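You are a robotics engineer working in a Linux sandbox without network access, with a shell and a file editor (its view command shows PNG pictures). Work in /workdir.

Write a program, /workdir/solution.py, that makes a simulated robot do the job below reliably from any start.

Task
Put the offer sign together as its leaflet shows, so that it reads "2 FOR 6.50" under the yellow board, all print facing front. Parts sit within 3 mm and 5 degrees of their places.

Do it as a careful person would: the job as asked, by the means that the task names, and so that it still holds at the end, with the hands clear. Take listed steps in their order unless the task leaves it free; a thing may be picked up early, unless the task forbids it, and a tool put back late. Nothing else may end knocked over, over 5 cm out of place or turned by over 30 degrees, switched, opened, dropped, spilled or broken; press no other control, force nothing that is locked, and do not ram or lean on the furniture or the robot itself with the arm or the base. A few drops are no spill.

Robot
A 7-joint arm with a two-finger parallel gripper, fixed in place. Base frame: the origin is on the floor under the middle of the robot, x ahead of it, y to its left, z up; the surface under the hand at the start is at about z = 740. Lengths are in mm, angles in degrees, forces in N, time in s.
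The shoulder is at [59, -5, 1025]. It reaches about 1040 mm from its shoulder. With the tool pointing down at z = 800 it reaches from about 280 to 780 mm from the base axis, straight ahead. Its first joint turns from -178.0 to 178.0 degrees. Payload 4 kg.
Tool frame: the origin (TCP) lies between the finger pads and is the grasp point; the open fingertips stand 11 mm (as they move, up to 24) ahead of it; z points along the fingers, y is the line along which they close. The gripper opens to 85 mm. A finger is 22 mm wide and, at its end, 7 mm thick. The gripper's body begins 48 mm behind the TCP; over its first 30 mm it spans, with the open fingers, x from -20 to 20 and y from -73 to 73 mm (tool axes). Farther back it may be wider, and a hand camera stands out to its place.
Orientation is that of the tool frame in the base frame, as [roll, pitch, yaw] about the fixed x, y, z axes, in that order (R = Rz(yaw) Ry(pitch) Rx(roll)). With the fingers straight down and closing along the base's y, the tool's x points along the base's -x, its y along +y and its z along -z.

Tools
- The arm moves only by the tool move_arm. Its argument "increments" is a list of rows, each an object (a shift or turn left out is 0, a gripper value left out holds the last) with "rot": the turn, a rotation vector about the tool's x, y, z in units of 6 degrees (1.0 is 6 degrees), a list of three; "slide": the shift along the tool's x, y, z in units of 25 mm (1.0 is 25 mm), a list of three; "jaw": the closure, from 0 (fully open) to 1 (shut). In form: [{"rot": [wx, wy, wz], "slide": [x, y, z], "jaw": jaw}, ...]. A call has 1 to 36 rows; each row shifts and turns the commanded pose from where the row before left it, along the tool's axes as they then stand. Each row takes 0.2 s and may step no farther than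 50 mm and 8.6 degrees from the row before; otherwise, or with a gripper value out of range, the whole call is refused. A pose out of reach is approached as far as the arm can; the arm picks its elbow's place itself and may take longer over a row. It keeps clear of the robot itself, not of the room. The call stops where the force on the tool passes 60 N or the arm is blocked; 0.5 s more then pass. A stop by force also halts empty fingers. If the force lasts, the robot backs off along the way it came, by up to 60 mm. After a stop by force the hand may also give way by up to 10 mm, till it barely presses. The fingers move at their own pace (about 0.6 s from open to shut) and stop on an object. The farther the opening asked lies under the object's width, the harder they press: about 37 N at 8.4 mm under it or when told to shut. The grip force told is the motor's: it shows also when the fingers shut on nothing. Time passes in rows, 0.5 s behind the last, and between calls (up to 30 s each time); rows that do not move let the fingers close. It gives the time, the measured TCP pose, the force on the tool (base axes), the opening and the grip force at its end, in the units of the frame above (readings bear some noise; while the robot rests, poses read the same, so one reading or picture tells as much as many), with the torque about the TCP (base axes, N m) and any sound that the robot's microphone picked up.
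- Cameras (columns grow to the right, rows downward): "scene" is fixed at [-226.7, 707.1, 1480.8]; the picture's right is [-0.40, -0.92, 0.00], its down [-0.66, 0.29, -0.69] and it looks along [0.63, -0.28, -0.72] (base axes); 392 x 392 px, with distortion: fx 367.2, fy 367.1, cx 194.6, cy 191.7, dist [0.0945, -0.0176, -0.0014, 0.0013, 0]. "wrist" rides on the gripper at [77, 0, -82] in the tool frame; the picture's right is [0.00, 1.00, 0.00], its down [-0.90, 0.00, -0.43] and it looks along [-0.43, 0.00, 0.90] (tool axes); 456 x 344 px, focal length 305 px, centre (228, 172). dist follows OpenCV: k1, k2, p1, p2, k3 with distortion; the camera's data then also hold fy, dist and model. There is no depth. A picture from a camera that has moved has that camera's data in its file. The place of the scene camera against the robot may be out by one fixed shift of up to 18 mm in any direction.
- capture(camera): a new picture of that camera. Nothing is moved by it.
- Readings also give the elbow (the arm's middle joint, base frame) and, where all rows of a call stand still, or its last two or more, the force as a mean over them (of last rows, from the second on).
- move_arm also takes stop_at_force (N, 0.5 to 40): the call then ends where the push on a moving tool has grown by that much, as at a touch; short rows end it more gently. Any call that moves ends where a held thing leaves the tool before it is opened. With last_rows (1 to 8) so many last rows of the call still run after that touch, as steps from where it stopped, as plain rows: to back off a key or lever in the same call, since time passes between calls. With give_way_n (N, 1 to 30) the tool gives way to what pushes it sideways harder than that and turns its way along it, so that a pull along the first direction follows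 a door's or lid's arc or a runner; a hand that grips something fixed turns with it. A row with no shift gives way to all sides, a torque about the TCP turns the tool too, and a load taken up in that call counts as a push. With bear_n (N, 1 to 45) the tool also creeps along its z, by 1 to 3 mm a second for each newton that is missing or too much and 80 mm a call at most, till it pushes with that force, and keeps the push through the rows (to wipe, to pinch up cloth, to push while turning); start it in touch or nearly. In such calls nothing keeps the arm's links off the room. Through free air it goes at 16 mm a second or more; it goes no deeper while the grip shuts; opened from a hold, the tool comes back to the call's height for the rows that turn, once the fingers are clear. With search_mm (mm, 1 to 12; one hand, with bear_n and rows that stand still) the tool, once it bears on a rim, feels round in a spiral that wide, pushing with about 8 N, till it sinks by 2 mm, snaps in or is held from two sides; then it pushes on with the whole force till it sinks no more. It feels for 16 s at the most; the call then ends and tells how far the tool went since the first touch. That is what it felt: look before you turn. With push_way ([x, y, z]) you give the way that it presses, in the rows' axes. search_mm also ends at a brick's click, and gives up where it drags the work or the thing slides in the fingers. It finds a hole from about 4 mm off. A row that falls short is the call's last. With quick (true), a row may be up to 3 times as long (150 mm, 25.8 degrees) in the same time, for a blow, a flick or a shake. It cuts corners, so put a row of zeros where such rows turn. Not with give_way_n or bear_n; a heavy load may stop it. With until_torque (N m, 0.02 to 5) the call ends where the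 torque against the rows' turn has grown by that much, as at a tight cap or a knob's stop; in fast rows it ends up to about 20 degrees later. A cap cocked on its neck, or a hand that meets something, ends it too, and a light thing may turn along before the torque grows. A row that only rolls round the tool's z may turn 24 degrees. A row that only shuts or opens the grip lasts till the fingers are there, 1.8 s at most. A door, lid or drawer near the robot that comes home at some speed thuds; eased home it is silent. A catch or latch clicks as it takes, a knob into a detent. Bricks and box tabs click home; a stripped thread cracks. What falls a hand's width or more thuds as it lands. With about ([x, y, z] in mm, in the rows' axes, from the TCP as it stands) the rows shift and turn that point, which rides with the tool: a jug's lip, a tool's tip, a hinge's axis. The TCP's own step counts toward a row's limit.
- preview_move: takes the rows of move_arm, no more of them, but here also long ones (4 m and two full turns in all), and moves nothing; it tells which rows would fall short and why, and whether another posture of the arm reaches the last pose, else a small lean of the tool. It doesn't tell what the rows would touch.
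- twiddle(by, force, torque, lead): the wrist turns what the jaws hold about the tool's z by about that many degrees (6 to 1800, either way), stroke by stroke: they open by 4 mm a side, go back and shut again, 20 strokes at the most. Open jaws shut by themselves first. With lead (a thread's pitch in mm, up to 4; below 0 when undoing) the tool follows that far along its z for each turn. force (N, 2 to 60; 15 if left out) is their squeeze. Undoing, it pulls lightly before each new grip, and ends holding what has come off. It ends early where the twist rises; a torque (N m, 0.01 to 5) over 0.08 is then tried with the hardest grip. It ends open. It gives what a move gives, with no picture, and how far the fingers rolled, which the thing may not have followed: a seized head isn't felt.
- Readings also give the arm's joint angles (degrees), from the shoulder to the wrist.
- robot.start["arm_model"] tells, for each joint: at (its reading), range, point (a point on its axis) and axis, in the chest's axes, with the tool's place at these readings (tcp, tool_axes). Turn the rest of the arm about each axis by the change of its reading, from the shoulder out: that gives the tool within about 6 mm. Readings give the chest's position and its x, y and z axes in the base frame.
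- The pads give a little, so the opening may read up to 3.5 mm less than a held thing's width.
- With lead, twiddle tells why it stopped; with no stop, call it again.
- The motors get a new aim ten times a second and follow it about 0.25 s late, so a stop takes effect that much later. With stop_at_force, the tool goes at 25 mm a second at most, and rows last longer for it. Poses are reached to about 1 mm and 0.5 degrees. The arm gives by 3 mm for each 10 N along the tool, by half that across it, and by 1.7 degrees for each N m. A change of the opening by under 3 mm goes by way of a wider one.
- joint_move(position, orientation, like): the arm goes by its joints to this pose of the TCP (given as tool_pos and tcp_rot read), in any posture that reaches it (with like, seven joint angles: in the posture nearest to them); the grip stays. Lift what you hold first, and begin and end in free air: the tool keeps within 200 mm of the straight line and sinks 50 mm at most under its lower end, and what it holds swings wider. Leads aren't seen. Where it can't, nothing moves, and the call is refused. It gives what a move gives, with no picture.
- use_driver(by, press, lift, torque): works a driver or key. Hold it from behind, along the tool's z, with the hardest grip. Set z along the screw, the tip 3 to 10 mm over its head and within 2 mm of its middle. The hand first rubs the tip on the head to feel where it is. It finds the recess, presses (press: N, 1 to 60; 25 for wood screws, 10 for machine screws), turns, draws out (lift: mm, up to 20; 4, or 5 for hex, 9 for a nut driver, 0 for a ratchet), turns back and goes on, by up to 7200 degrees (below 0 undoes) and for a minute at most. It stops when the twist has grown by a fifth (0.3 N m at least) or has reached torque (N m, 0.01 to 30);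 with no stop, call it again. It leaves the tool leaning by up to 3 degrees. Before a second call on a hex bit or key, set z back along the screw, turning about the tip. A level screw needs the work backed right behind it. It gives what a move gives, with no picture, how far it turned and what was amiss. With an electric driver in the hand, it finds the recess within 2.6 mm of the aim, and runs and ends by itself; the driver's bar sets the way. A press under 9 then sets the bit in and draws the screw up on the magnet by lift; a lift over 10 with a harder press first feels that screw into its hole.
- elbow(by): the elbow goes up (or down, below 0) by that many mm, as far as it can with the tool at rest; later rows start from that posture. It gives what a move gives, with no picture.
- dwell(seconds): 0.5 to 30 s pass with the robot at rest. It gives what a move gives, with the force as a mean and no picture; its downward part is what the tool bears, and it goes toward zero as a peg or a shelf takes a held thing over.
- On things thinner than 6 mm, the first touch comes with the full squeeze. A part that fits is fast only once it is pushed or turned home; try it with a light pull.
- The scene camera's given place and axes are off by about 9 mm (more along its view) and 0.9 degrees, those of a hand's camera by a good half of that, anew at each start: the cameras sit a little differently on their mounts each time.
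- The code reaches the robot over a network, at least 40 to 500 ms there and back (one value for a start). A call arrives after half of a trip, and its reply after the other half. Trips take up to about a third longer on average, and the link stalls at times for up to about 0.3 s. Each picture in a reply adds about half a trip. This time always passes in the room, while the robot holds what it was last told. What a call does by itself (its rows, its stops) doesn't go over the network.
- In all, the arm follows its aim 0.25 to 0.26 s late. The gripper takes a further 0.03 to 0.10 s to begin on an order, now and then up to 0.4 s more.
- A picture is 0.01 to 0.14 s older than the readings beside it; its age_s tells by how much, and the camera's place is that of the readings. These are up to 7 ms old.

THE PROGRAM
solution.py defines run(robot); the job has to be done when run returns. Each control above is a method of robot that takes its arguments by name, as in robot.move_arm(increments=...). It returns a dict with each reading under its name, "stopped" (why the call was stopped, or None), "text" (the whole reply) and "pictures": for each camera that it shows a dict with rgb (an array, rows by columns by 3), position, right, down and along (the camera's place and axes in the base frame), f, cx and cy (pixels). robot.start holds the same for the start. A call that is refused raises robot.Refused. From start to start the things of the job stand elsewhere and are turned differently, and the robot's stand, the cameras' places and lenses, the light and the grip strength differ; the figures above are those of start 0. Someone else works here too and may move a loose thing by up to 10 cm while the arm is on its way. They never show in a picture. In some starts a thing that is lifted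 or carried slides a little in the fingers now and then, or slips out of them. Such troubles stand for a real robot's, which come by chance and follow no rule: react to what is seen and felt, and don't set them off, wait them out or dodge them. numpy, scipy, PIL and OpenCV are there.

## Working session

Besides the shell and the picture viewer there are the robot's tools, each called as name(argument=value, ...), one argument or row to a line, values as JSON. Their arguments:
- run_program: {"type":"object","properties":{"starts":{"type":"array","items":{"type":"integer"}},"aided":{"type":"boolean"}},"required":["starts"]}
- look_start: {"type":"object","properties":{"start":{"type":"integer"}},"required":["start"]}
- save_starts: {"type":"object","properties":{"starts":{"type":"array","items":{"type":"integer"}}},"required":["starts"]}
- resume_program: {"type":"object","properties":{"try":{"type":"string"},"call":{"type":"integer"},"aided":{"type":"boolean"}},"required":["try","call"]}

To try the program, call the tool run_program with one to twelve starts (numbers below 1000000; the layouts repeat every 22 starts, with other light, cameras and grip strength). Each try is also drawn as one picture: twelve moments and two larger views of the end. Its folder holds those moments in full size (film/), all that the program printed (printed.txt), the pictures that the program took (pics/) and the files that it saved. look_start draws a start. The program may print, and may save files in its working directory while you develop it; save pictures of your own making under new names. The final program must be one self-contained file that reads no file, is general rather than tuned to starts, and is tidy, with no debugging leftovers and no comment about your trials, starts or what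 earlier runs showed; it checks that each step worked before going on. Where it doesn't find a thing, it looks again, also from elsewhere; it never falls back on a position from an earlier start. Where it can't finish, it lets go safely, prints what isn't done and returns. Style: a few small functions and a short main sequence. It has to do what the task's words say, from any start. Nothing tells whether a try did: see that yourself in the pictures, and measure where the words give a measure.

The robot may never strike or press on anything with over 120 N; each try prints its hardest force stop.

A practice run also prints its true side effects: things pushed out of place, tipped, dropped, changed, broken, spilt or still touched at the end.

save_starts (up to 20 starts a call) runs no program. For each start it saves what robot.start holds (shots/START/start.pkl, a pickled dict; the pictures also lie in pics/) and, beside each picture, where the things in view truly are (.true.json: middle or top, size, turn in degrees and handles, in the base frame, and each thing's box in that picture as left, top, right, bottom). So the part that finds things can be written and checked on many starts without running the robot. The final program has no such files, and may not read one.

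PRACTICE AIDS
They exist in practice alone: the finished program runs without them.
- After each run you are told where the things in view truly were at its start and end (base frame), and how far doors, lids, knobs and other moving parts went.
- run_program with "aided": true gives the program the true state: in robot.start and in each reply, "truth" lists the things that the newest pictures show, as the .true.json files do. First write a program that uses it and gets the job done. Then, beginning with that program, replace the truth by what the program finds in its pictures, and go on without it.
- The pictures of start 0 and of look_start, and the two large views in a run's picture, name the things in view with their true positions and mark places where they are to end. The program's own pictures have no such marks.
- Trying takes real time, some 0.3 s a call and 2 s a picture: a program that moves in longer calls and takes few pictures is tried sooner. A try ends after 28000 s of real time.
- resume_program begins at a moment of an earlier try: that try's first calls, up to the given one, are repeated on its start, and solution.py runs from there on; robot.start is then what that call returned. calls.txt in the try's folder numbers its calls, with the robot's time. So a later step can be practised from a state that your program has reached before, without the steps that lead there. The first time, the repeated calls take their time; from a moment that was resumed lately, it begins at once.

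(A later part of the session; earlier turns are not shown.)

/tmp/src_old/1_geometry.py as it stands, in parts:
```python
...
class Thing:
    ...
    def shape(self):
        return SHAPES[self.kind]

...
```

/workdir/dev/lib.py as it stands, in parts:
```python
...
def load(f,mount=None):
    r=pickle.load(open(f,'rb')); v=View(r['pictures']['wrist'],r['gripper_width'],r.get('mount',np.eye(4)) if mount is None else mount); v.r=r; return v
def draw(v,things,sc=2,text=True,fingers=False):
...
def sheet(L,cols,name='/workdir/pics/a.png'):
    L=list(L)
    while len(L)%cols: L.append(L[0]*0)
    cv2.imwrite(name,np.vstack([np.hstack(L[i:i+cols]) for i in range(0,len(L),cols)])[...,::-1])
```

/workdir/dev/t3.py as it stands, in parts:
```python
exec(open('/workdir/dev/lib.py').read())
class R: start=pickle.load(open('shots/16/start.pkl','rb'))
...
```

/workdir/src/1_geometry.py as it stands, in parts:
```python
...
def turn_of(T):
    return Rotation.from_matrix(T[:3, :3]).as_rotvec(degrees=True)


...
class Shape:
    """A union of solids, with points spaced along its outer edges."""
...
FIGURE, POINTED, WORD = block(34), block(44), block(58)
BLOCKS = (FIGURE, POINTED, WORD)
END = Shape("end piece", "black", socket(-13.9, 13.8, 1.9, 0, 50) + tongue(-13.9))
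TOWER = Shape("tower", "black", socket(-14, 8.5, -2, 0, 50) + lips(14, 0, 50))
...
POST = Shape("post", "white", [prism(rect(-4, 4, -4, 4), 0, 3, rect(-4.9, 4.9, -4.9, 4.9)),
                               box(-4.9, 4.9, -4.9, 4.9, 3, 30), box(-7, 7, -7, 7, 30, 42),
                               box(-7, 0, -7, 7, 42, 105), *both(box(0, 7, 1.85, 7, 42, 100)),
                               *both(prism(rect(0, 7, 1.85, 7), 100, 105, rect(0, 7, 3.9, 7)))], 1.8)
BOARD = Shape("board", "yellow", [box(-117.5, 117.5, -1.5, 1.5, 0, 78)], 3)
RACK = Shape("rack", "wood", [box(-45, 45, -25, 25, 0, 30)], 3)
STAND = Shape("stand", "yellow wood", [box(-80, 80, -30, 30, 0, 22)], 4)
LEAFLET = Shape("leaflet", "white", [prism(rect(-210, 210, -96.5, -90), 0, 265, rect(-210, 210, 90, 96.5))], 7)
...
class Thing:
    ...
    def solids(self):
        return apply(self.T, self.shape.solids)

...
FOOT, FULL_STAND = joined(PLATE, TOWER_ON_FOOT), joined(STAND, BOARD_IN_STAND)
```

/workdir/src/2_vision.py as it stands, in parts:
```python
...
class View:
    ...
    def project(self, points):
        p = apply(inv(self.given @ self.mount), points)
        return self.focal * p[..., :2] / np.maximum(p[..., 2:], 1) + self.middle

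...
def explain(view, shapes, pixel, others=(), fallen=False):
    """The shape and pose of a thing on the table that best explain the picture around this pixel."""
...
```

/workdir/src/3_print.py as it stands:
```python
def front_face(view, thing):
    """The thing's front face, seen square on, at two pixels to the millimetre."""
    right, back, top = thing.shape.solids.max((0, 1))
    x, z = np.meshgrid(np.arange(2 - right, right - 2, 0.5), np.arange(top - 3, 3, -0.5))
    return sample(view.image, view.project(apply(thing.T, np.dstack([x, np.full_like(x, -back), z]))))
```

run_program(
  starts=[110,111,112,113,114,118,124,131],
)

```text
start 110: the program crashed; ended at 29 s after 8 calls; force stops 0; side effects: none; picture: runs/011_start110/film.png
truly, at the start (base frame, mm): sign foot middle [332.0, 477.0, 771.0], turned -47.0 degrees; figure two block middle [219.0, 327.0, 765.0], turned -30.0 degrees; word block middle [214.0, 633.0, 765.0], turned 27.0 degrees; figure six block middle [576.0, 226.0, 765.0], turned -29.0 degrees; figure five block middle [445.0, 593.0, 765.0], turned 152.0 degrees; figure zero block middle [317.0, 328.0, 765.0], turned -178.0 degrees; end piece middle [99.0, 563.0, 765.0], turned -49.0 degrees; grooved post middle [556.0, 491.0, 798.0], turned -136.0 degrees; grooved post middle [592.0, 454.0, 798.0], turned -136.0 degrees; offer board middle [432.0, 512.0, 785.0], turned -44.0 degrees; figure eight block middle [158.0, 430.0, 765.0], turned -50.0 degrees; figure three block middle [483.0, 281.0, 765.0], turned -40.0 degrees; card holder middle [432.0, 511.0, 751.0], turned -44.0 degrees
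truly, at the end (base frame, mm): sign foot middle [332.0, 477.0, 771.0], turned -47.0 degrees; figure two block middle [219.0, 327.0, 765.0], turned -30.0 degrees; word block middle [214.0, 633.0, 765.0], turned 27.0 degrees; figure six block middle [576.0, 226.0, 765.0], turned -29.0 degrees; figure five block middle [445.0, 593.0, 765.0], turned 152.0 degrees; figure zero block middle [317.0, 328.0, 765.0], turned -178.0 degrees; end piece middle [99.0, 563.0, 765.0], turned -49.0 degrees; grooved post middle [556.0, 491.0, 798.0], turned -136.0 degrees; grooved post middle [592.0, 454.0, 798.0], turned -136.0 degrees; offer board middle [432.0, 512.0, 785.0], turned -44.0 degrees; figure eight block middle [158.0, 430.0, 765.0], turned -50.0 degrees
  [pic 1 call 3 t=7] q [46. -0. 16. 93. -0. 54.  1.]
  [pic 2 call 5 t=12] q [58. -1. -0. 94. -1. 54.  2.]
  [pic 3 call 7 t=19] q [167.  -7.  70.  95.  12.  55.  -9.]
SURVEY leaflet [528. 743.] -45 0.00; foot [325. 478.] -48 0.84; stand [425. 512.] 135 0.74; rack [571. 477.] 133 0.74; block34 [212. 331.] -32 0.80; block34 [208. 324.] -30 0.80; block34 [444. 599.] 151 0.79; block58 [209. 635.] 25 0.78; block34 [309. 331.] -178 0.78; block44 [570. 232.] -30 0.77; block34 [437. 592.] 150 0.77; end piece [ 91. 559.] -50 0.70; post [588. 458.] 43 0.00; post [553. 496.] 43 0.00
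  move False {} err [ -88.6  186.9 -168.1] [  27.4   -5.4 -120. ] F [0.2, 1.0, 0.1] Tq [0.0, -0.02, -0.04] w 85.2  call 8
END cpu 7 pics 3 calls 8
Traceback (most recent call last):
  File "solution.py", line 752, in run
    try: _run(_Robot(robot))
         ~~~~^^^^^^^^^^^^^^^
  File "solution.py", line 699, in run
    bench.calibrate()
    ~~~~~~~~~~~~~~~^^
  File "solution.py", line 688, in calibrate
    views = [self.look_at(foot.centre, [side + turn], away=270) for turn in (-135, -45, 45, 135)]
             ~~~~~~~~~~~~^^^^^^^^^^^^^^^^^^^^^^^^^^^^^^^^^^^^^^
  File "solution.py", line 667, in look_at
    self.travel(T)
    ~~~~~~~~~~~^^^
  File "solution.py", line 651, in travel
    arm.go(start, end, goal)
    ~~~~~~^^^^^^^^^^^^^^^^^^
  File "solution.py", line 599, in go
    raise Trouble(f"the arm stopped on its way ({self.reply['stopped'] or 'out of reach'})")
<run_path>.Trouble: the arm stopped on its way (out of reach)

start 111: the program ran to its end; ended at 136 s after 47 calls; force stops 0; side effects: none; picture: runs/011_start111/film.png
truly, at the start (base frame, mm): sign foot middle [279.0, 497.0, 771.0], turned -30.0 degrees; figure two block middle [456.0, 389.0, 765.0], turned 61.0 degrees; word block middle [248.0, 285.0, 765.0], turned 150.0 degrees; figure six block middle [604.0, 385.0, 765.0], turned 32.0 degrees; figure five block middle [219.0, 404.0, 765.0], turned -42.0 degrees; figure zero block middle [45.0, 484.0, 765.0], turned 92.0 degrees; end piece middle [37.0, 679.0, 765.0], turned -172.0 degrees; grooved post middle [497.0, 466.0, 798.0], turned -137.0 degrees; grooved post middle [532.0, 428.0, 798.0], turned -137.0 degrees; offer board middle [374.0, 630.0, 785.0], turned -41.0 degrees; figure eight block middle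 [122.0, 465.0, 765.0], turned -50.0 degrees
truly, at the end (base frame, mm): sign foot middle [279.0, 497.0, 771.0], turned -30.0 degrees; figure two block middle [456.0, 389.0, 765.0], turned 61.0 degrees; word block middle [248.0, 285.0, 765.0], turned 150.0 degrees; figure six block middle [604.0, 385.0, 765.0], turned 32.0 degrees; figure five block middle [219.0, 404.0, 765.0], turned -42.0 degrees; grooved post middle [497.0, 466.0, 798.0], turned -137.0 degrees; grooved post middle [532.0, 428.0, 798.0], turned -137.0 degrees; offer board middle [374.0, 630.0, 785.0], turned -41.0 degrees; index tab carton middle [636.0, 240.0, 749.0], turned 49.0 degrees; post holder middle [514.0, 447.0, 755.0], turned -47.0 degrees; figure three block middle [447.0, 316.0, 765.0], turned -40.0 degrees; pen carton middle [523.0, 134.0, 749.0], turned 44.0 degrees; sign leaflet middle [581.0, 696.0, 873.0], turned -40.0 degrees; card holder middle [374.0, 629.0, 751.0], turned -41.0 degrees
; block58 [252. 277.] 150 0.70; block44 [128. 460.] -50 0.67; block44 [451. 310.] 140 0.53; end piece [ 43. 679.] -171 0.71; post [504. 462.] -137 0.00; post [539. 425.] -137 0.00
  move True {} err [-1.2  0.7 -1.7] [ 0.4 -0.  -0. ] F [0.4, 0.0, 0.0] Tq [-0.01, 0.0, -0.01] w 85.0  call 8
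  [pic 4 call 9 t=32] q [  48.   34.  -24.   82.   13.   64. -142.]
  [pic 5 call 11 t=36] q [ 43.  48. -44.  65.  29.  79. -61.]
  [pic 6 call 13 t=40] q [ 44.  54. -60.  66.  45.  86.  14.]
  [pic 7 call 15 t=45] q [ 34.  57. -81.  81.  59.  87.  90.]
  [pic 8 call 17 t=48] q [ 52.  60. -66.  72.  55.  82.  43.]
  [pic 9 call 19 t=55] q [  59.   46.  -32.   75.   22.   64. -116.]
MOUNT [-3.3  0.6  0.4] [ 0.2 -0.4  0.5] score 0.58 foot [278.9 496.7 740. ] [  0.    0.  -30.5]
  [pic 10 call 22 t=63] q [ -7.   3. -54.  91.   2.  54.  -1.]
  [pic 11 call 24 t=66] q [  7.   4. -72.  92.   6.  54.  -4.]
  move True {} err [ 0.4 -0.8 -1.8] [ 0.2 -0.  -0.1] F [0.5, -0.4, 0.3] Tq [0.0, 0.01, -0.03] w 85.0  call 25
  [pic 12 call 26 t=71] q [ 29.  14. -94.  92.  25.  58. -19.]
SURVEY leaflet [ 78. 891.] 21 0.00; foot [278. 495.] -31 0.83; stand [375. 628.] 139 0.61; rack [513. 444.] -47 0.73; block44 [603. 383.] 32 0.76; block34 [456. 387.] 61 0.76; block34 [ 46. 482.] 92 0.75; block34 [218. 402.] -41 0.73; block44 [122. 464.] -50 0.70; block58 [247. 284.] 150 0.68; block44 [446. 315.] -41 0.54; end piece [ 37. 677.] -169 0.71; post [495. 463.] -137 0.00; post [531. 425.] -137 0.00
  [pic 13 call 28 t=83] q [ 85.  73. -44.  21.  43.  88. -19.]
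  [pic 14 call 30 t=88] q [  70.   38.  -28.   96.   26.   54. -128.]
  [pic 15 call 32 t=96] q [ 45.  64. -83.  99.  61.  77.  60.]
  [pic 16 call 34 t=99] q [ 27.  64. -88. 108.  62.  79.  77.]
  move True {} err [ 1.8 -1.3 -0.9] [-0.2  0.  -0.3] F [0.2, -0.2, 1.1] Tq [-0.02, -0.01, 0.0] w 85.0  call 35
  [pic 17 call 36 t=106] q [ 42.  67. -56.  27.  42.  80. -36.]
  move True {} err [-2.3 -0.1 -1.4] [-0.   0.2  0.1] F [0.4, -0.1, -0.1] Tq [-0.04, -0.02, -0.02] w 85.0  call 37
  [pic 18 call 38 t=111] q [ 14.  38. -60. 116.  48.  49. -62.]
  move True {} err [-1.1  0.9  1.9] [0.1 0.4 0. ] F [-0.8, -0.5, 0.3] Tq [0.0, 0.01, -0.02] w 85.0  call 39
  [pic 19 call 40 t=117] q [ 20.  71. -85.  60.  67.  98. 122.]
  [pic 20 call 43 t=127] q [  5.  48. -51.  85.  27.  55. -93.]
  [pic 21 call 45 t=132] q [  76.   29.   31.  110.    2.   34. -176.]
  [pic 22 call 47 t=135] q [  35.   57.    7.   50.   -2.   75. -108.]
END cpu 15 pics 22 calls 47

start 112: the program crashed; ended at 26 s after 8 calls; force stops 0; side effects: none; picture: runs/011_start112/film.png
truly, at the start (base frame, mm): sign foot middle [249.0, 487.0, 771.0], turned 119.0 degrees; figure two block middle [386.0, 269.0, 765.0], turned 19.0 degrees; word block middle [134.0, 645.0, 765.0], turned 171.0 degrees; figure six block middle [578.0, 360.0, 765.0], turned 79.0 degrees; figure five block middle [78.0, 585.0, 765.0], turned 94.0 degrees; figure zero block middle [-15.0, 565.0, 765.0], turned 130.0 degrees; end piece middle [153.0, 720.0, 765.0], turned -10.0 degrees; grooved post middle [478.0, 454.0, 798.0], turned -150.0 degrees; grooved post middle [504.0, 409.0, 798.0], turned -150.0 degrees; offer board middle [348.0, 610.0, 785.0], turned -39.0 degrees; figure three block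 middle [447.0, 316.0, 765.0], turned -40.0 degrees; post holder middle [491.0, 431.0, 755.0], turned -60.0 degrees; figure eight block middle [122.0, 465.0, 765.0], turned -50.0 degrees; pen carton middle [523.0, 134.0, 749.0], turned 44.0 degrees; card holder middle [348.0, 610.0, 751.0], turned -39.0 degrees; index tab carton middle [636.0, 240.0, 749.0], turned 49.0 degrees
truly, at the end (base frame, mm): sign foot middle [249.0, 487.0, 771.0], turned 119.0 degrees; figure two block middle [386.0, 269.0, 765.0], turned 19.0 degrees; word block middle [134.0, 645.0, 765.0], turned 171.0 degrees; figure five block middle [78.0, 585.0, 765.0], turned 94.0 degrees; figure zero block middle [-15.0, 565.0, 765.0], turned 130.0 degrees; end piece middle [153.0, 720.0, 765.0], turned -10.0 degrees; grooved post middle [478.0, 454.0, 798.0], turned -150.0 degrees; grooved post middle [504.0, 409.0, 798.0], turned -150.0 degrees; offer board middle [348.0, 610.0, 785.0], turned -39.0 degrees; figure eight block middle [122.0, 465.0, 765.0], turned -50.0 degrees
  [pic 1 call 3 t=7] q [45. -1. 13. 94. -1. 54.  1.]
  [pic 2 call 5 t=10] q [58. -0. -4. 94. -1. 54.  1.]
  [pic 3 call 7 t=17] q [173.  -9.  72.  95.  14.  55. -11.]
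SURVEY leaflet [525. 697.] -50 0.00; foot [247. 492.] 120 0.76; stand [346. 621.] 141 0.60; rack [491. 440.] -60 0.70; block44 [580. 369.] 79 0.83; block58 [127. 654.] 172 0.76; block44 [119. 470.] -49 0.74; block34 [386. 275.] 19 0.73; block34 [448. 322.] -38 0.72; block34 [-21. 570.] 130 0.72; block34 [ 73. 591.] 93 0.69; end piece [145. 731.] -8 0.80; post [478. 462.] -150 0.00; post [504. 417.] -150 0.00
  move False {} err [ -81.3  139.6 -161.7] [  25.2   -4.7 -110.7] F [0.8, 0.3, -0.1] Tq [0.01, -0.03, 0.01] w 85.1  call 8
END cpu 6 pics 3 calls 8
Traceback (most recent call last):
  File "solution.py", line 752, in run
    try: _run(_Robot(robot))
         ~~~~^^^^^^^^^^^^^^^
  File "solution.py", line 699, in run
    bench.calibrate()
    ~~~~~~~~~~~~~~~^^
  File "solution.py", line 688, in calibrate
    views = [self.look_at(foot.centre, [side + turn], away=270) for turn in (-135, -45, 45, 135)]
             ~~~~~~~~~~~~^^^^^^^^^^^^^^^^^^^^^^^^^^^^^^^^^^^^^^
  File "solution.py", line 667, in look_at
    self.travel(T)
    ~~~~~~~~~~~^^^
  File "solution.py", line 651, in travel
    arm.go(start, end, goal)
    ~~~~~~^^^^^^^^^^^^^^^^^^
  File "solution.py", line 599, in go
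    raise Trouble(f"the arm stopped on its way ({self.reply['stopped'] or 'out of reach'})")
<run_path>.Trouble: the arm stopped on its way (out of reach)

start 113: the program ran to its end; ended at 142 s after 48 calls; force stops 0; side effects: none; picture: runs/011_start113/film.png
truly, at the start (base frame, mm): sign foot middle [425.0, 430.0, 771.0], turned -47.0 degrees; figure two block middle [192.0, 613.0, 765.0], turned -27.0 degrees; word block middle [275.0, 682.0, 765.0], turned -108.0 degrees; figure six block middle [463.0, 262.0, 765.0], turned -119.0 degrees; figure five block middle [276.0, 552.0, 765.0], turned -135.0 degrees; figure zero block middle [202.0, 534.0, 765.0], turned 67.0 degrees; end piece middle [393.0, 654.0, 765.0], turned -136.0 degrees; grooved post middle [649.0, 400.0, 798.0], turned -133.0 degrees; grooved post middle [687.0, 364.0, 798.0], turned -133.0 degrees; offer board middle [491.0, 530.0, 785.0], turned -66.0 degrees; figure eight block middle [264.0, 465.0, 765.0], turned -50.0 degrees
truly, at the end (base frame, mm): sign foot middle [425.0, 430.0, 771.0], turned -47.0 degrees; figure two block middle [192.0, 613.0, 765.0], turned -27.0 degrees; word block middle [275.0, 682.0, 765.0], turned -108.0 degrees; figure six block middle [463.0, 262.0, 765.0], turned -119.0 degrees; figure five block middle [276.0, 552.0, 765.0], turned -135.0 degrees; figure zero block middle [202.0, 534.0, 765.0], turned 67.0 degrees; end piece middle [393.0, 654.0, 765.0], turned -136.0 degrees; grooved post middle [649.0, 400.0, 798.0], turned -133.0 degrees; grooved post middle [687.0, 364.0, 798.0], turned -133.0 degrees; offer board middle [491.0, 530.0, 785.0], turned -66.0 degrees; figure three block middle [589.0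, 316.0, 765.0], turned -40.0 degrees; pen carton middle [665.0, 134.0, 749.0], turned 44.0 degrees; post holder middle [668.0, 382.0, 755.0], turned -43.0 degrees; index tab carton middle [778.0, 240.0, 749.0], turned 49.0 degrees; brown mailer left inner wall middle [760.0, 82.0, 741.0], turned to 0.0 degrees (shut 90.0, open 0.0); card holder middle [490.0, 530.0, 751.0], turned -66.0 degrees
truly, parts that move: brown mailer left inner wall turns from 90 (shut) to 0 (open) degrees: 0 at the start, 0 to 0 on the way, 0 at the end
 5 t=12] q [68. -0.  7. 93. -1. 54.  1.]
  [pic 3 call 7 t=18] q [ 17.   6. -79.  92.   8.  54.  -5.]
SURVEY leaflet [729. 631.] -45 0.00; foot [429. 426.] -47 0.82; stand [497. 527.] 114 0.74; rack [673. 376.] -44 0.74; block58 [283. 681.] -108 0.76; block34 [598. 309.] -40 0.74; block44 [466. 257.] -119 0.73; block34 [281. 549.] -139 0.77; block34 [210. 533.] 67 0.73; block44 [269. 463.] -51 0.71; block34 [198. 612.] -28 0.71; end piece [401. 653.] -136 0.70; post [654. 394.] -134 0.00; post [692. 358.] -134 0.00
  move True {} err [ 2.6 -0.8 -1.3] [-0.1  0.1  0.2] F [-0.3, -0.7, 0.4] Tq [0.0, 0.01, -0.04] w 85.0  call 8
  [pic 4 call 9 t=32] q [  36.   36.  -17.   77.    9.   66. -138.]
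  [pic 5 call 11 t=36] q [ 31.  49. -36.  59.  25.  80. -57.]
  [pic 6 call 13 t=41] q [ 32.  53. -52.  59.  41.  86.  19.]
  [pic 7 call 15 t=46] q [ 20.  55. -73.  76.  54.  84.  95.]
  [pic 8 call 17 t=49] q [ 38.  59. -59.  66.  50.  81.  48.]
  [pic 9 call 19 t=56] q [  47.   48.  -24.   68.   16.   66. -111.]
MOUNT [-0.7  1.3  3.9] [ 0.  -0.5 -0.3] score 0.62 foot [425.1 430.  740. ] [  0.   0. -47.]
  [pic 10 call 22 t=64] q [ -8.   2. -39.  92.   1.  54.  -0.]
  [pic 11 call 24 t=68] q [  9.   2. -53.  92.   2.  54.  -0.]
  move True {} err [ 1.2 -1.2 -1.2] [-0.1  0.3 -0. ] F [0.6, -1.1, -0.4] Tq [0.01, -0.02, 0.01] w 85.0  call 25
  [pic 12 call 26 t=74] q [ 14.   7. -84.  92.  12.  54.  -8.]
SURVEY leaflet [740. 613.] -44 0.00; foot [425. 429.] -47 0.82; stand [494. 530.] -66 0.74; rack [668. 381.] -43 0.72; block58 [277. 681.] -107 0.76; block34 [590. 315.] -40 0.73; block34 [203. 533.] 67 0.73; block34 [277. 551.] -135 0.72; block44 [265. 464.] -50 0.71; block34 [193. 612.] -27 0.69; block58 [464. 263.] 62 0.54; end piece [394. 653.] -135 0.70; post [649. 398.] -133 0.00; post [687. 363.] -133 0.00
  [pic 13 call 28 t=85] q [ 53.  68. -73.  65.  58.  86. 110.]
  [pic 14 call 31 t=96] q [  64.   42.  -14.   82.   15.   60. -125.]
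  [pic 15 call 33 t=102] q [ 65.  68. -48.  38.  48.  76.  38.]
  [pic 16 call 35 t=106] q [ 51.  60. -50.  61.  42.  72.  21.]
  [pic 17 call 37 t=110] q [ 32.  58. -71.  93.  52.  72.  88.]
  [pic 18 call 39 t=116] q [ 63.  70. -39.  32.  53.  75.   5.]
  [pic 19 call 41 t=120] q [ 38.  61. -62.  46.  46.  93. 106.]
  [pic 20 call 43 t=125] q [  7.  70. -71.  43.  45.  86. 137.]
  [pic 21 call 46 t=134] q [ 22.  36. -11.  94.  14.  50. -88.]
  [pic 22 call 48 t=141] q [-22.  47. -42. 118.  72.  -9.  35.]
END cpu 14 pics 22 calls 48

start 114: the program ran to its end; ended at 126 s after 47 calls; force stops 0; side effects: none; picture: runs/011_start114/film.png
truly, at the start (base frame, mm): sign foot middle [310.0, 491.0, 771.0], turned -59.0 degrees; figure two block middle [252.0, 347.0, 765.0], turned -96.0 degrees; word block middle [209.0, 424.0, 765.0], turned -125.0 degrees; figure six block middle [625.0, 497.0, 765.0], turned -46.0 degrees; figure five block middle [132.0, 615.0, 765.0], turned 126.0 degrees; figure zero block middle [197.0, 806.0, 765.0], turned 159.0 degrees; end piece middle [178.0, 704.0, 765.0], turned 109.0 degrees; grooved post middle [533.0, 401.0, 798.0], turned -104.0 degrees; grooved post middle [583.0, 389.0, 798.0], turned -104.0 degrees; offer board middle [404.0, 600.0, 785.0], turned -54.0 degrees; figure eight block middle [158.0, 500.0, 765.0], turned -50.0 degrees
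truly, at the end (base frame, mm): sign foot middle [310.0, 491.0, 771.0], turned -59.0 degrees; figure two block middle [252.0, 347.0, 765.0], turned -96.0 degrees; word block middle [209.0, 424.0, 765.0], turned -125.0 degrees; figure six block middle [625.0, 497.0, 765.0], turned -46.0 degrees; figure five block middle [132.0, 615.0, 765.0], turned 126.0 degrees; figure zero block middle [197.0, 806.0, 765.0], turned 159.0 degrees; end piece middle [178.0, 704.0, 765.0], turned 109.0 degrees; grooved post middle [533.0, 401.0, 798.0], turned -104.0 degrees; grooved post middle [583.0, 389.0, 798.0], turned -104.0 degrees; offer board middle [404.0, 600.0, 785.0], turned -54.0 degrees; figure three block middle [483.0, 352.0, 765.0], turned -40.0 degrees; post holder middle [558.0, 395.0, 755.0], turned -14.0 degrees; index tab carton middle [672.0, 276.0, 749.0], turned 49.0 degrees; pen carton middle [559.0, 170.0, 749.0], turned 44.0 degrees; brown mailer left inner wall middle [654.0, 118.0, 741.0], turned to 0.0 degrees (shut 90.0, open 0.0); card holder middle [403.0, 599.0, 751.0], turned -54.0 degrees
truly, parts that move: brown mailer left inner wall turns from 90 (shut) to 0 (open) degrees: 0 at the start, 0 to 0 on the way, 0 at the end
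45.] -96 0.72; block34 [192. 794.] 162 0.72; block44 [614. 493.] -47 0.66; block44 [471. 353.] -38 0.60; end piece [174. 695.] 107 0.75; post [524. 399.] -104 0.00; post [575. 387.] -104 0.00
  move True {} err [-0.3 -1.2  1.8] [-0.   0.2 -0.2] F [0.1, 0.6, 0.0] Tq [-0.01, -0.03, 0.0] w 85.0  call 8
  [pic 4 call 9 t=30] q [  44.   36.  -27.   82.   15.   65. -143.]
  [pic 5 call 11 t=34] q [ 39.  49. -47.  65.  32.  80. -63.]
  [pic 6 call 13 t=39] q [ 40.  55. -64.  65.  48.  87.  13.]
  [pic 7 call 15 t=43] q [ 31.  58. -83.  81.  60.  89.  89.]
  [pic 8 call 17 t=46] q [ 51.  65. -68.  59.  59.  87.  50.]
  [pic 9 call 19 t=53] q [  54.   55.  -40.   61.   30.   73. -115.]
MOUNT [ 5.5  0.1 -7. ] [ 0.8 -0.3  0.1] score 0.66 foot [309.4 491.1 740. ] [  0.    0.  -58.6]
  [pic 10 call 22 t=60] q [-25.  15. -92.  92.  26.  57. -20.]
  [pic 11 call 24 t=64] q [  6.  14. -89.  91.  23.  58. -18.]
  [pic 12 call 26 t=68] q [ 33.  17. -96.  92.  29.  58. -23.]
SURVEY leaflet [ 66. 895.] 34 0.00; foot [310. 491.] -59 0.86; stand [405. 601.] -54 0.78; rack [558. 396.] -13 0.75; block34 [132. 616.] 127 0.80; block58 [209. 424.] -125 0.80; block34 [197. 807.] 162 0.75; block34 [253. 347.] -96 0.75; block34 [482. 352.] -40 0.72; block44 [158. 501.] -50 0.71; block44 [625. 498.] -47 0.66; end piece [178. 705.] 108 0.76; post [532. 402.] -103 0.00; post [583. 390.] -103 0.00
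  move True {} err [ 2.5 -1.6  1. ] [-0.1  0.1 -0. ] F [-0.3, 0.3, 0.0] Tq [-0.03, 0.02, 0.02] w 85.0  call 27
  [pic 13 call 28 t=79] q [ 68.  58. -34.  55.  34.  73. -81.]
  move True {} err [-1.2  0.9 -1.6] [ 0.1 -0.1  0. ] F [0.2, -0.3, 0.0] Tq [0.01, 0.01, 0.01] w 85.0  call 29
  [pic 14 call 30 t=82] q [ 73.  72. -40.  26.  45.  64. -26.]
  [pic 15 call 32 t=86] q [ 66.  64. -35.  43.  35.  70. -81.]
  [pic 16 call 34 t=93] q [ 45.  62. -77.  91.  57.  77.  72.]
  [pic 17 call 36 t=97] q [ 38.  51. -63.  96.  49.  61.  10.]
  [pic 18 call 38 t=101] q [ 46.  65. -73.  45.  56.  98. 106.]
  move True {} err [-1.4 -1.1 -1.7] [-0.  -0.   0.1] F [-0.6, -0.9, 0.4] Tq [-0.03, 0.03, -0.01] w 85.0  call 39
  [pic 19 call 40 t=105] q [ 21.  50. -74. 110.  52.  61.  37.]
  move True {} err [0.8 2.2 1.4] [-0.3  0.1  0. ] F [0.2, -0.4, -0.4] Tq [-0.02, 0.02, 0.03] w 85.0  call 41
  [pic 20 call 42 t=111] q [ 27.  70. -70.  44.  71.  82. 134.]
  [pic 21 call 44 t=116] q [-23.  50. -67. 121.  80.  20.  45.]
  [pic 22 call 47 t=126] q [  37.   48.   -1.   62.    2.   75. -162.]
END cpu 15 pics 22 calls 47

start 118: the program crashed; ended at 27 s after 8 calls; force stops 0; side effects: none; picture: runs/011_start118/film.png
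truly, at the start (base frame, mm): sign foot middle [329.0, 315.0, 771.0], turned 140.0 degrees; figure two block middle [523.0, 87.0, 765.0], turned -165.0 degrees; word block middle [195.0, 530.0, 765.0], turned -166.0 degrees; figure six block middle [205.0, 262.0, 765.0], turned 161.0 degrees; figure five block middle [368.0, 609.0, 765.0], turned -134.0 degrees; figure zero block middle [125.0, 476.0, 765.0], turned 34.0 degrees; end piece middle [397.0, 372.0, 765.0], turned -82.0 degrees; grooved post middle [563.0, 270.0, 798.0], turned -166.0 degrees; grooved post middle [575.0, 219.0, 798.0], turned -166.0 degrees; offer board middle [407.0, 478.0, 785.0], turned -45.0 degrees; figure eight block middle [158.0, 359.0, 765.0], turned -50.0 degrees
truly, at the end (base frame, mm): sign foot middle [329.0, 315.0, 771.0], turned 140.0 degrees; figure two block middle [523.0, 87.0, 765.0], turned -165.0 degrees; word block middle [195.0, 530.0, 765.0], turned -166.0 degrees; figure six block middle [205.0, 262.0, 765.0], turned 161.0 degrees; figure five block middle [368.0, 609.0, 765.0], turned -134.0 degrees; figure zero block middle [125.0, 476.0, 765.0], turned 34.0 degrees; end piece middle [397.0, 372.0, 765.0], turned -82.0 degrees; grooved post middle [563.0, 270.0, 798.0], turned -166.0 degrees; grooved post middle [575.0, 219.0, 798.0], turned -166.0 degrees; offer board middle [407.0, 478.0, 785.0], turned -45.0 degrees; figure eight block middle [158.0, 359.0, 765.0], turned -50.0 degrees; card holder middle [407.0, 477.0, 751.0], turned -45.0 degrees; figure three block middle [482.0, 210.0, 765.0], turned -40.0 degrees
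  [pic 1 call 3 t=7] q [49. -0. 18. 93. -1. 54.  1.]
  move True {} err [-0.3 -0.5 -2. ] [-0.  -0.1  0.3] F [0.0, 0.1, -0.1] Tq [0.01, -0.02, 0.01] w 85.4  call 4
  [pic 2 call 5 t=10] q [62. -0.  1. 93. -1. 54.  1.]
  [pic 3 call 7 t=17] q [176. -10.  75.  95.  16.  55. -12.]
SURVEY leaflet [597. 632.] -49 0.00; foot [331. 316.] 139 0.64; stand [411. 483.] 135 0.66; rack [574. 246.] 103 0.64; block44 [155. 360.] -50 0.83; block58 [194. 535.] -165 0.75; block34 [373. 617.] -134 0.75; block34 [127. 477.] 34 0.74; block34 [487. 210.] 152 0.57; block34 [526.  82.] -166 0.58; block44 [205. 260.] 160 0.54; post [580. 221.] 13 0.00; post [568. 271.] 13 0.00
  move False {} err [-88.2  99.5 -83.5] [  7.4  -9.7 -66.7] F [0.5, 0.2, -0.5] Tq [0.0, -0.03, 0.0] w 85.4  call 8
END cpu 6 pics 3 calls 8
Traceback (most recent call last):
  File "solution.py", line 752, in run
    try: _run(_Robot(robot))
         ~~~~^^^^^^^^^^^^^^^
  File "solution.py", line 699, in run
    bench.calibrate()
    ~~~~~~~~~~~~~~~^^
  File "solution.py", line 688, in calibrate
    views = [self.look_at(foot.centre, [side + turn], away=270) for turn in (-135, -45, 45, 135)]
             ~~~~~~~~~~~~^^^^^^^^^^^^^^^^^^^^^^^^^^^^^^^^^^^^^^
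  File "solution.py", line 667, in look_at
    self.travel(T)
    ~~~~~~~~~~~^^^
  File "solution.py", line 651, in travel
    arm.go(start, end, goal)
    ~~~~~~^^^^^^^^^^^^^^^^^^
  File "solution.py", line 599, in go
    raise Trouble(f"the arm stopped on its way ({self.reply['stopped'] or 'out of reach'})")
<run_path>.Trouble: the arm stopped on its way (out of reach)

start 124: the program crashed; ended at 26 s after 8 calls; force stops 0; side effects: none; picture: runs/011_start124/film.png
truly, at the start (base frame, mm): sign foot middle [243.0, 586.0, 771.0], turned 126.0 degrees; figure two block middle [451.0, 306.0, 765.0], turned -116.0 degrees; word block middle [236.0, 421.0, 765.0], turned 22.0 degrees; figure six block middle [341.0, 325.0, 765.0], turned -34.0 degrees; figure five block middle [18.0, 660.0, 765.0], turned 113.0 degrees; figure zero block middle [83.0, 697.0, 765.0], turned 148.0 degrees; end piece middle [209.0, 821.0, 765.0], turned 32.0 degrees; grooved post middle [473.0, 499.0, 798.0], turned -111.0 degrees; grooved post middle [521.0, 480.0, 798.0], turned -111.0 degrees; offer board middle [381.0, 683.0, 785.0], turned -56.0 degrees; figure three block middle [447.0, 387.0, 765.0], turned -40.0 degrees; pen carton middle [523.0, 205.0, 749.0], turned 44.0 degrees; post holder middle [497.0, 490.0, 755.0], turned -21.0 degrees; index tab carton middle [636.0, 311.0, 749.0], turned 49.0 degrees; figure eight block middle [122.0, 536.0, 765.0], turned -50.0 degrees
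truly, at the end (base frame, mm): sign foot middle [243.0, 586.0, 771.0], turned 126.0 degrees; word block middle [236.0, 421.0, 765.0], turned 22.0 degrees; figure six block middle [341.0, 325.0, 765.0], turned -34.0 degrees; figure five block middle [18.0, 660.0, 765.0], turned 113.0 degrees; figure zero block middle [83.0, 697.0, 765.0], turned 148.0 degrees; end piece middle [209.0, 821.0, 765.0], turned 32.0 degrees; grooved post middle [473.0, 499.0, 798.0], turned -111.0 degrees; grooved post middle [521.0, 480.0, 798.0], turned -111.0 degrees; offer board middle [381.0, 683.0, 785.0], turned -56.0 degrees; figure eight block middle [122.0, 536.0, 765.0], turned -50.0 degrees
  [pic 1 call 3 t=7] q [42. -1. 10. 94. -1. 54.  2.]
  [pic 2 call 5 t=10] q [56. -0. -7. 93. -0. 54.  1.]
  move True {} err [-2.8 -1.3 -1. ] [-0.  -0.1 -0.3] F [0.6, 0.7, 0.5] Tq [0.0, -0.02, -0.01] w 85.1  call 6
  [pic 3 call 7 t=17] q [173. -10.  70.  96.  16.  56. -13.]
SURVEY leaflet [503. 831.] -43 0.00; foot [246. 588.] 126 0.87; stand [383. 684.] -57 0.77; rack [497. 490.] -22 0.77; block34 [ 88. 698.] 148 0.82; block44 [341. 328.] -34 0.78; block34 [ 19. 661.] 112 0.76; block34 [447. 388.] -40 0.76; block44 [126. 538.] -50 0.75; block58 [238. 424.] 22 0.72; block34 [454. 308.] -119 0.71; end piece [214. 820.] 28 0.80; post [473. 500.] -112 0.00; post [521. 480.] -112 0.00
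  move False {} err [ -33.6  202.8 -195.1] [  32.8    1.8 -129.5] F [0.2, 0.1, -0.6] Tq [0.03, -0.01, 0.01] w 85.1  call 8
END cpu 7 pics 3 calls 8
Traceback (most recent call last):
  File "solution.py", line 752, in run
    try: _run(_Robot(robot))
         ~~~~^^^^^^^^^^^^^^^
  File "solution.py", line 699, in run
    bench.calibrate()
    ~~~~~~~~~~~~~~~^^
  File "solution.py", line 688, in calibrate
    views = [self.look_at(foot.centre, [side + turn], away=270) for turn in (-135, -45, 45, 135)]
             ~~~~~~~~~~~~^^^^^^^^^^^^^^^^^^^^^^^^^^^^^^^^^^^^^^
  File "solution.py", line 667, in look_at
    self.travel(T)
    ~~~~~~~~~~~^^^
  File "solution.py", line 651, in travel
    arm.go(start, end, goal)
    ~~~~~~^^^^^^^^^^^^^^^^^^
  File "solution.py", line 599, in go
    raise Trouble(f"the arm stopped on its way ({self.reply['stopped'] or 'out of reach'})")
<run_path>.Trouble: the arm stopped on its way (out of reach)

start 131: the program crashed; ended at 25 s after 8 calls; force stops 0; side effects: none; picture: runs/011_start131/film.png
truly, at the start (base frame, mm): sign foot middle [336.0, 561.0, 771.0], turned -42.0 degrees; figure two block middle [272.0, 402.0, 765.0], turned -123.0 degrees; word block middle [60.0, 603.0, 765.0], turned -102.0 degrees; figure six block middle [241.0, 482.0, 765.0], turned 123.0 degrees; figure five block middle [239.0, 765.0, 765.0], turned 132.0 degrees; figure zero block middle [95.0, 678.0, 765.0], turned -180.0 degrees; end piece middle [150.0, 598.0, 765.0], turned 115.0 degrees; grooved post middle [487.0, 426.0, 798.0], turned -128.0 degrees; grooved post middle [528.0, 394.0, 798.0], turned -128.0 degrees; offer board middle [410.0, 643.0, 785.0], turned -48.0 degrees; figure three block middle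 [483.0, 352.0, 765.0], turned -40.0 degrees; post holder middle [507.0, 410.0, 755.0], turned -38.0 degrees; pen carton middle [559.0, 170.0, 749.0], turned 44.0 degrees; index tab carton middle [672.0, 276.0, 749.0], turned 49.0 degrees; brown mailer left inner wall middle [654.0, 118.0, 741.0], turned to 0.0 degrees (shut 90.0, open 0.0); brown mailer left wall top middle [677.0, 94.0, 741.0], turned to 0.0 degrees (shut 90.0, open 0.0)
truly, at the end (base frame, mm): sign foot middle [336.0, 561.0, 771.0], turned -42.0 degrees; figure two block middle [272.0, 402.0, 765.0], turned -123.0 degrees; word block middle [60.0, 603.0, 765.0], turned -102.0 degrees; figure six block middle [241.0, 482.0, 765.0], turned 123.0 degrees; figure five block middle [239.0, 765.0, 765.0], turned 132.0 degrees; figure zero block middle [95.0, 678.0, 765.0], turned -180.0 degrees; end piece middle [150.0, 598.0, 765.0], turned 115.0 degrees; grooved post middle [487.0, 426.0, 798.0], turned -128.0 degrees; grooved post middle [528.0, 394.0, 798.0], turned -128.0 degrees; offer board middle [410.0, 643.0, 785.0], turned -48.0 degrees; figure eight block middle [158.0, 500.0, 765.0], turned -50.0 degrees
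truly, parts that move: brown mailer left inner wall turns from 90 (shut) to 0 (open) degrees: 0 at the start, 0 to 0 on the way, 0 at the end; brown mailer left wall top turns from 90 (shut) to 0 (open) degrees: 0 at the start, 0 to 0 on the way, 0 at the end
  [pic 1 call 3 t=7] q [33. -1.  5. 94. -1. 54.  2.]
  move True {} err [0.4 0.5 2.3] [-0.3 -0.2 -0.1] F [-0.5, 0.0, -0.4] Tq [0.0, -0.05, -0.04] w 85.1  call 4
  [pic 2 call 5 t=10] q [ 47.  -0. -11.  93.  -0.  54.   1.]
  move True {} err [ 1.5 -1.  -1.9] [0.1 0.3 0.2] F [-0.8, 0.2, 0.6] Tq [0.01, -0.01, 0.0] w 85.1  call 6
  [pic 3 call 7 t=17] q [142.  -4.  51.  95.   5.  54.  -4.]
SURVEY leaflet [534. 789.] -52 0.00; foot [336. 561.] -42 0.84; stand [406. 642.] 132 0.72; rack [503. 411.] 142 0.74; block58 [ 52. 602.] -102 0.82; block34 [234. 766.] 133 0.81; block34 [ 93. 676.] -180 0.81; block34 [482. 349.] -40 0.76; block44 [237. 480.] 123 0.76; block44 [158. 498.] -49 0.71; block44 [271. 403.] -125 0.58; end piece [145. 598.] 115 0.78; post [523. 395.] 52 0.00; post [482. 427.] 52 0.00
  move False {} err [ -41.1  224.  -186.5] [  31.1   -2.1 -126.2] F [0.5, -0.4, -0.7] Tq [0.0, -0.01, 0.01] w 85.1  call 8
END cpu 6 pics 3 calls 8
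Traceback (most recent call last):
  File "solution.py", line 752, in run
    try: _run(_Robot(robot))
         ~~~~^^^^^^^^^^^^^^^
  File "solution.py", line 699, in run
    bench.calibrate()
    ~~~~~~~~~~~~~~~^^
  File "solution.py", line 688, in calibrate
    views = [self.look_at(foot.centre, [side + turn], away=270) for turn in (-135, -45, 45, 135)]
             ~~~~~~~~~~~~^^^^^^^^^^^^^^^^^^^^^^^^^^^^^^^^^^^^^^
  File "solution.py", line 667, in look_at
    self.travel(T)
    ~~~~~~~~~~~^^^
  File "solution.py", line 651, in travel
    arm.go(start, end, goal)
    ~~~~~~^^^^^^^^^^^^^^^^^^
  File "solution.py", line 599, in go
    raise Trouble(f"the arm stopped on its way ({self.reply['stopped'] or 'out of reach'})")
<run_path>.Trouble: the arm stopped on its way (out of reach)
```

```bash
cd /workdir; cat >> dev/lib.py <<'EOF'
_ALL=[FIGURE,POINTED,WORD,END,TOWER,POST,BOARD,RACK,STAND,LEAFLET,FOOT,FULL_STAND]
def unpack(p):
    s=[s for s in _ALL if s.solids.shape==p[2].shape and abs(s.solids-p[2]).max()<4]
    return Thing(s[0] if s else Shape(p[0],' '.join(p[1]),p[2],p[3]),p[4],p[5],p[6])
def things(v,k='things'): return [unpack(p) for p in v.r[k]]
def crop(im,c,sc,w,h):
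    M=np.float32([[1,0,w/2-c[0]*sc],[0,1,h/2-c[1]*sc]]).round(); return cv2.warpAffine(im,M,(w,h))
def d6(T): return '%s %s'%(T[:3,3].round(2),turn_of(T).round(2))
EOF
cat > dev/t4.py <<'EOF'
exec(open('/workdir/dev/lib.py').read())
L=[];F=[]
for R in ('111','113','114'):
  for k in range(13,23):
    v=load('runs/011_start%s/v%03d.pkl'%(R,k)); T=things(v)
    t=min([t for t in T if t.shape not in (POST,LEAFLET,FOOT)],key=lambda t:abs(v.project(t.centre)[0]-228)+abs(norm(t.centre+(0,0,50*(t.shape is RACK))-v.eye)-(300 if t.shape is FULL_STAND else 220)))
    if t.shape in (RACK,FULL_STAND): continue
    r=explain(v,BLOCKS if t.shape in BLOCKS else [END],v.project(t.centre),[o for o in T if o is not t and o.shape is not LEAFLET])
    im=crop(draw(v,[r],2,text=False),v.project(r.centre),2,230,230); cv2.putText(im,'%s/%d %.2f'%(R,k,r.score),(2,225),0,.45,(255,255,255))
    if (v.eye-r.centre)@r.T[:3,1]<-15:
        f=front_face(v,r).astype('uint8')[::2,::2]; im[:f.shape[0],:f.shape[1]]=f
    L.append(im)
sheet(L,8)
EOF
python3 dev/t4.py
```

```text
(no output)
```

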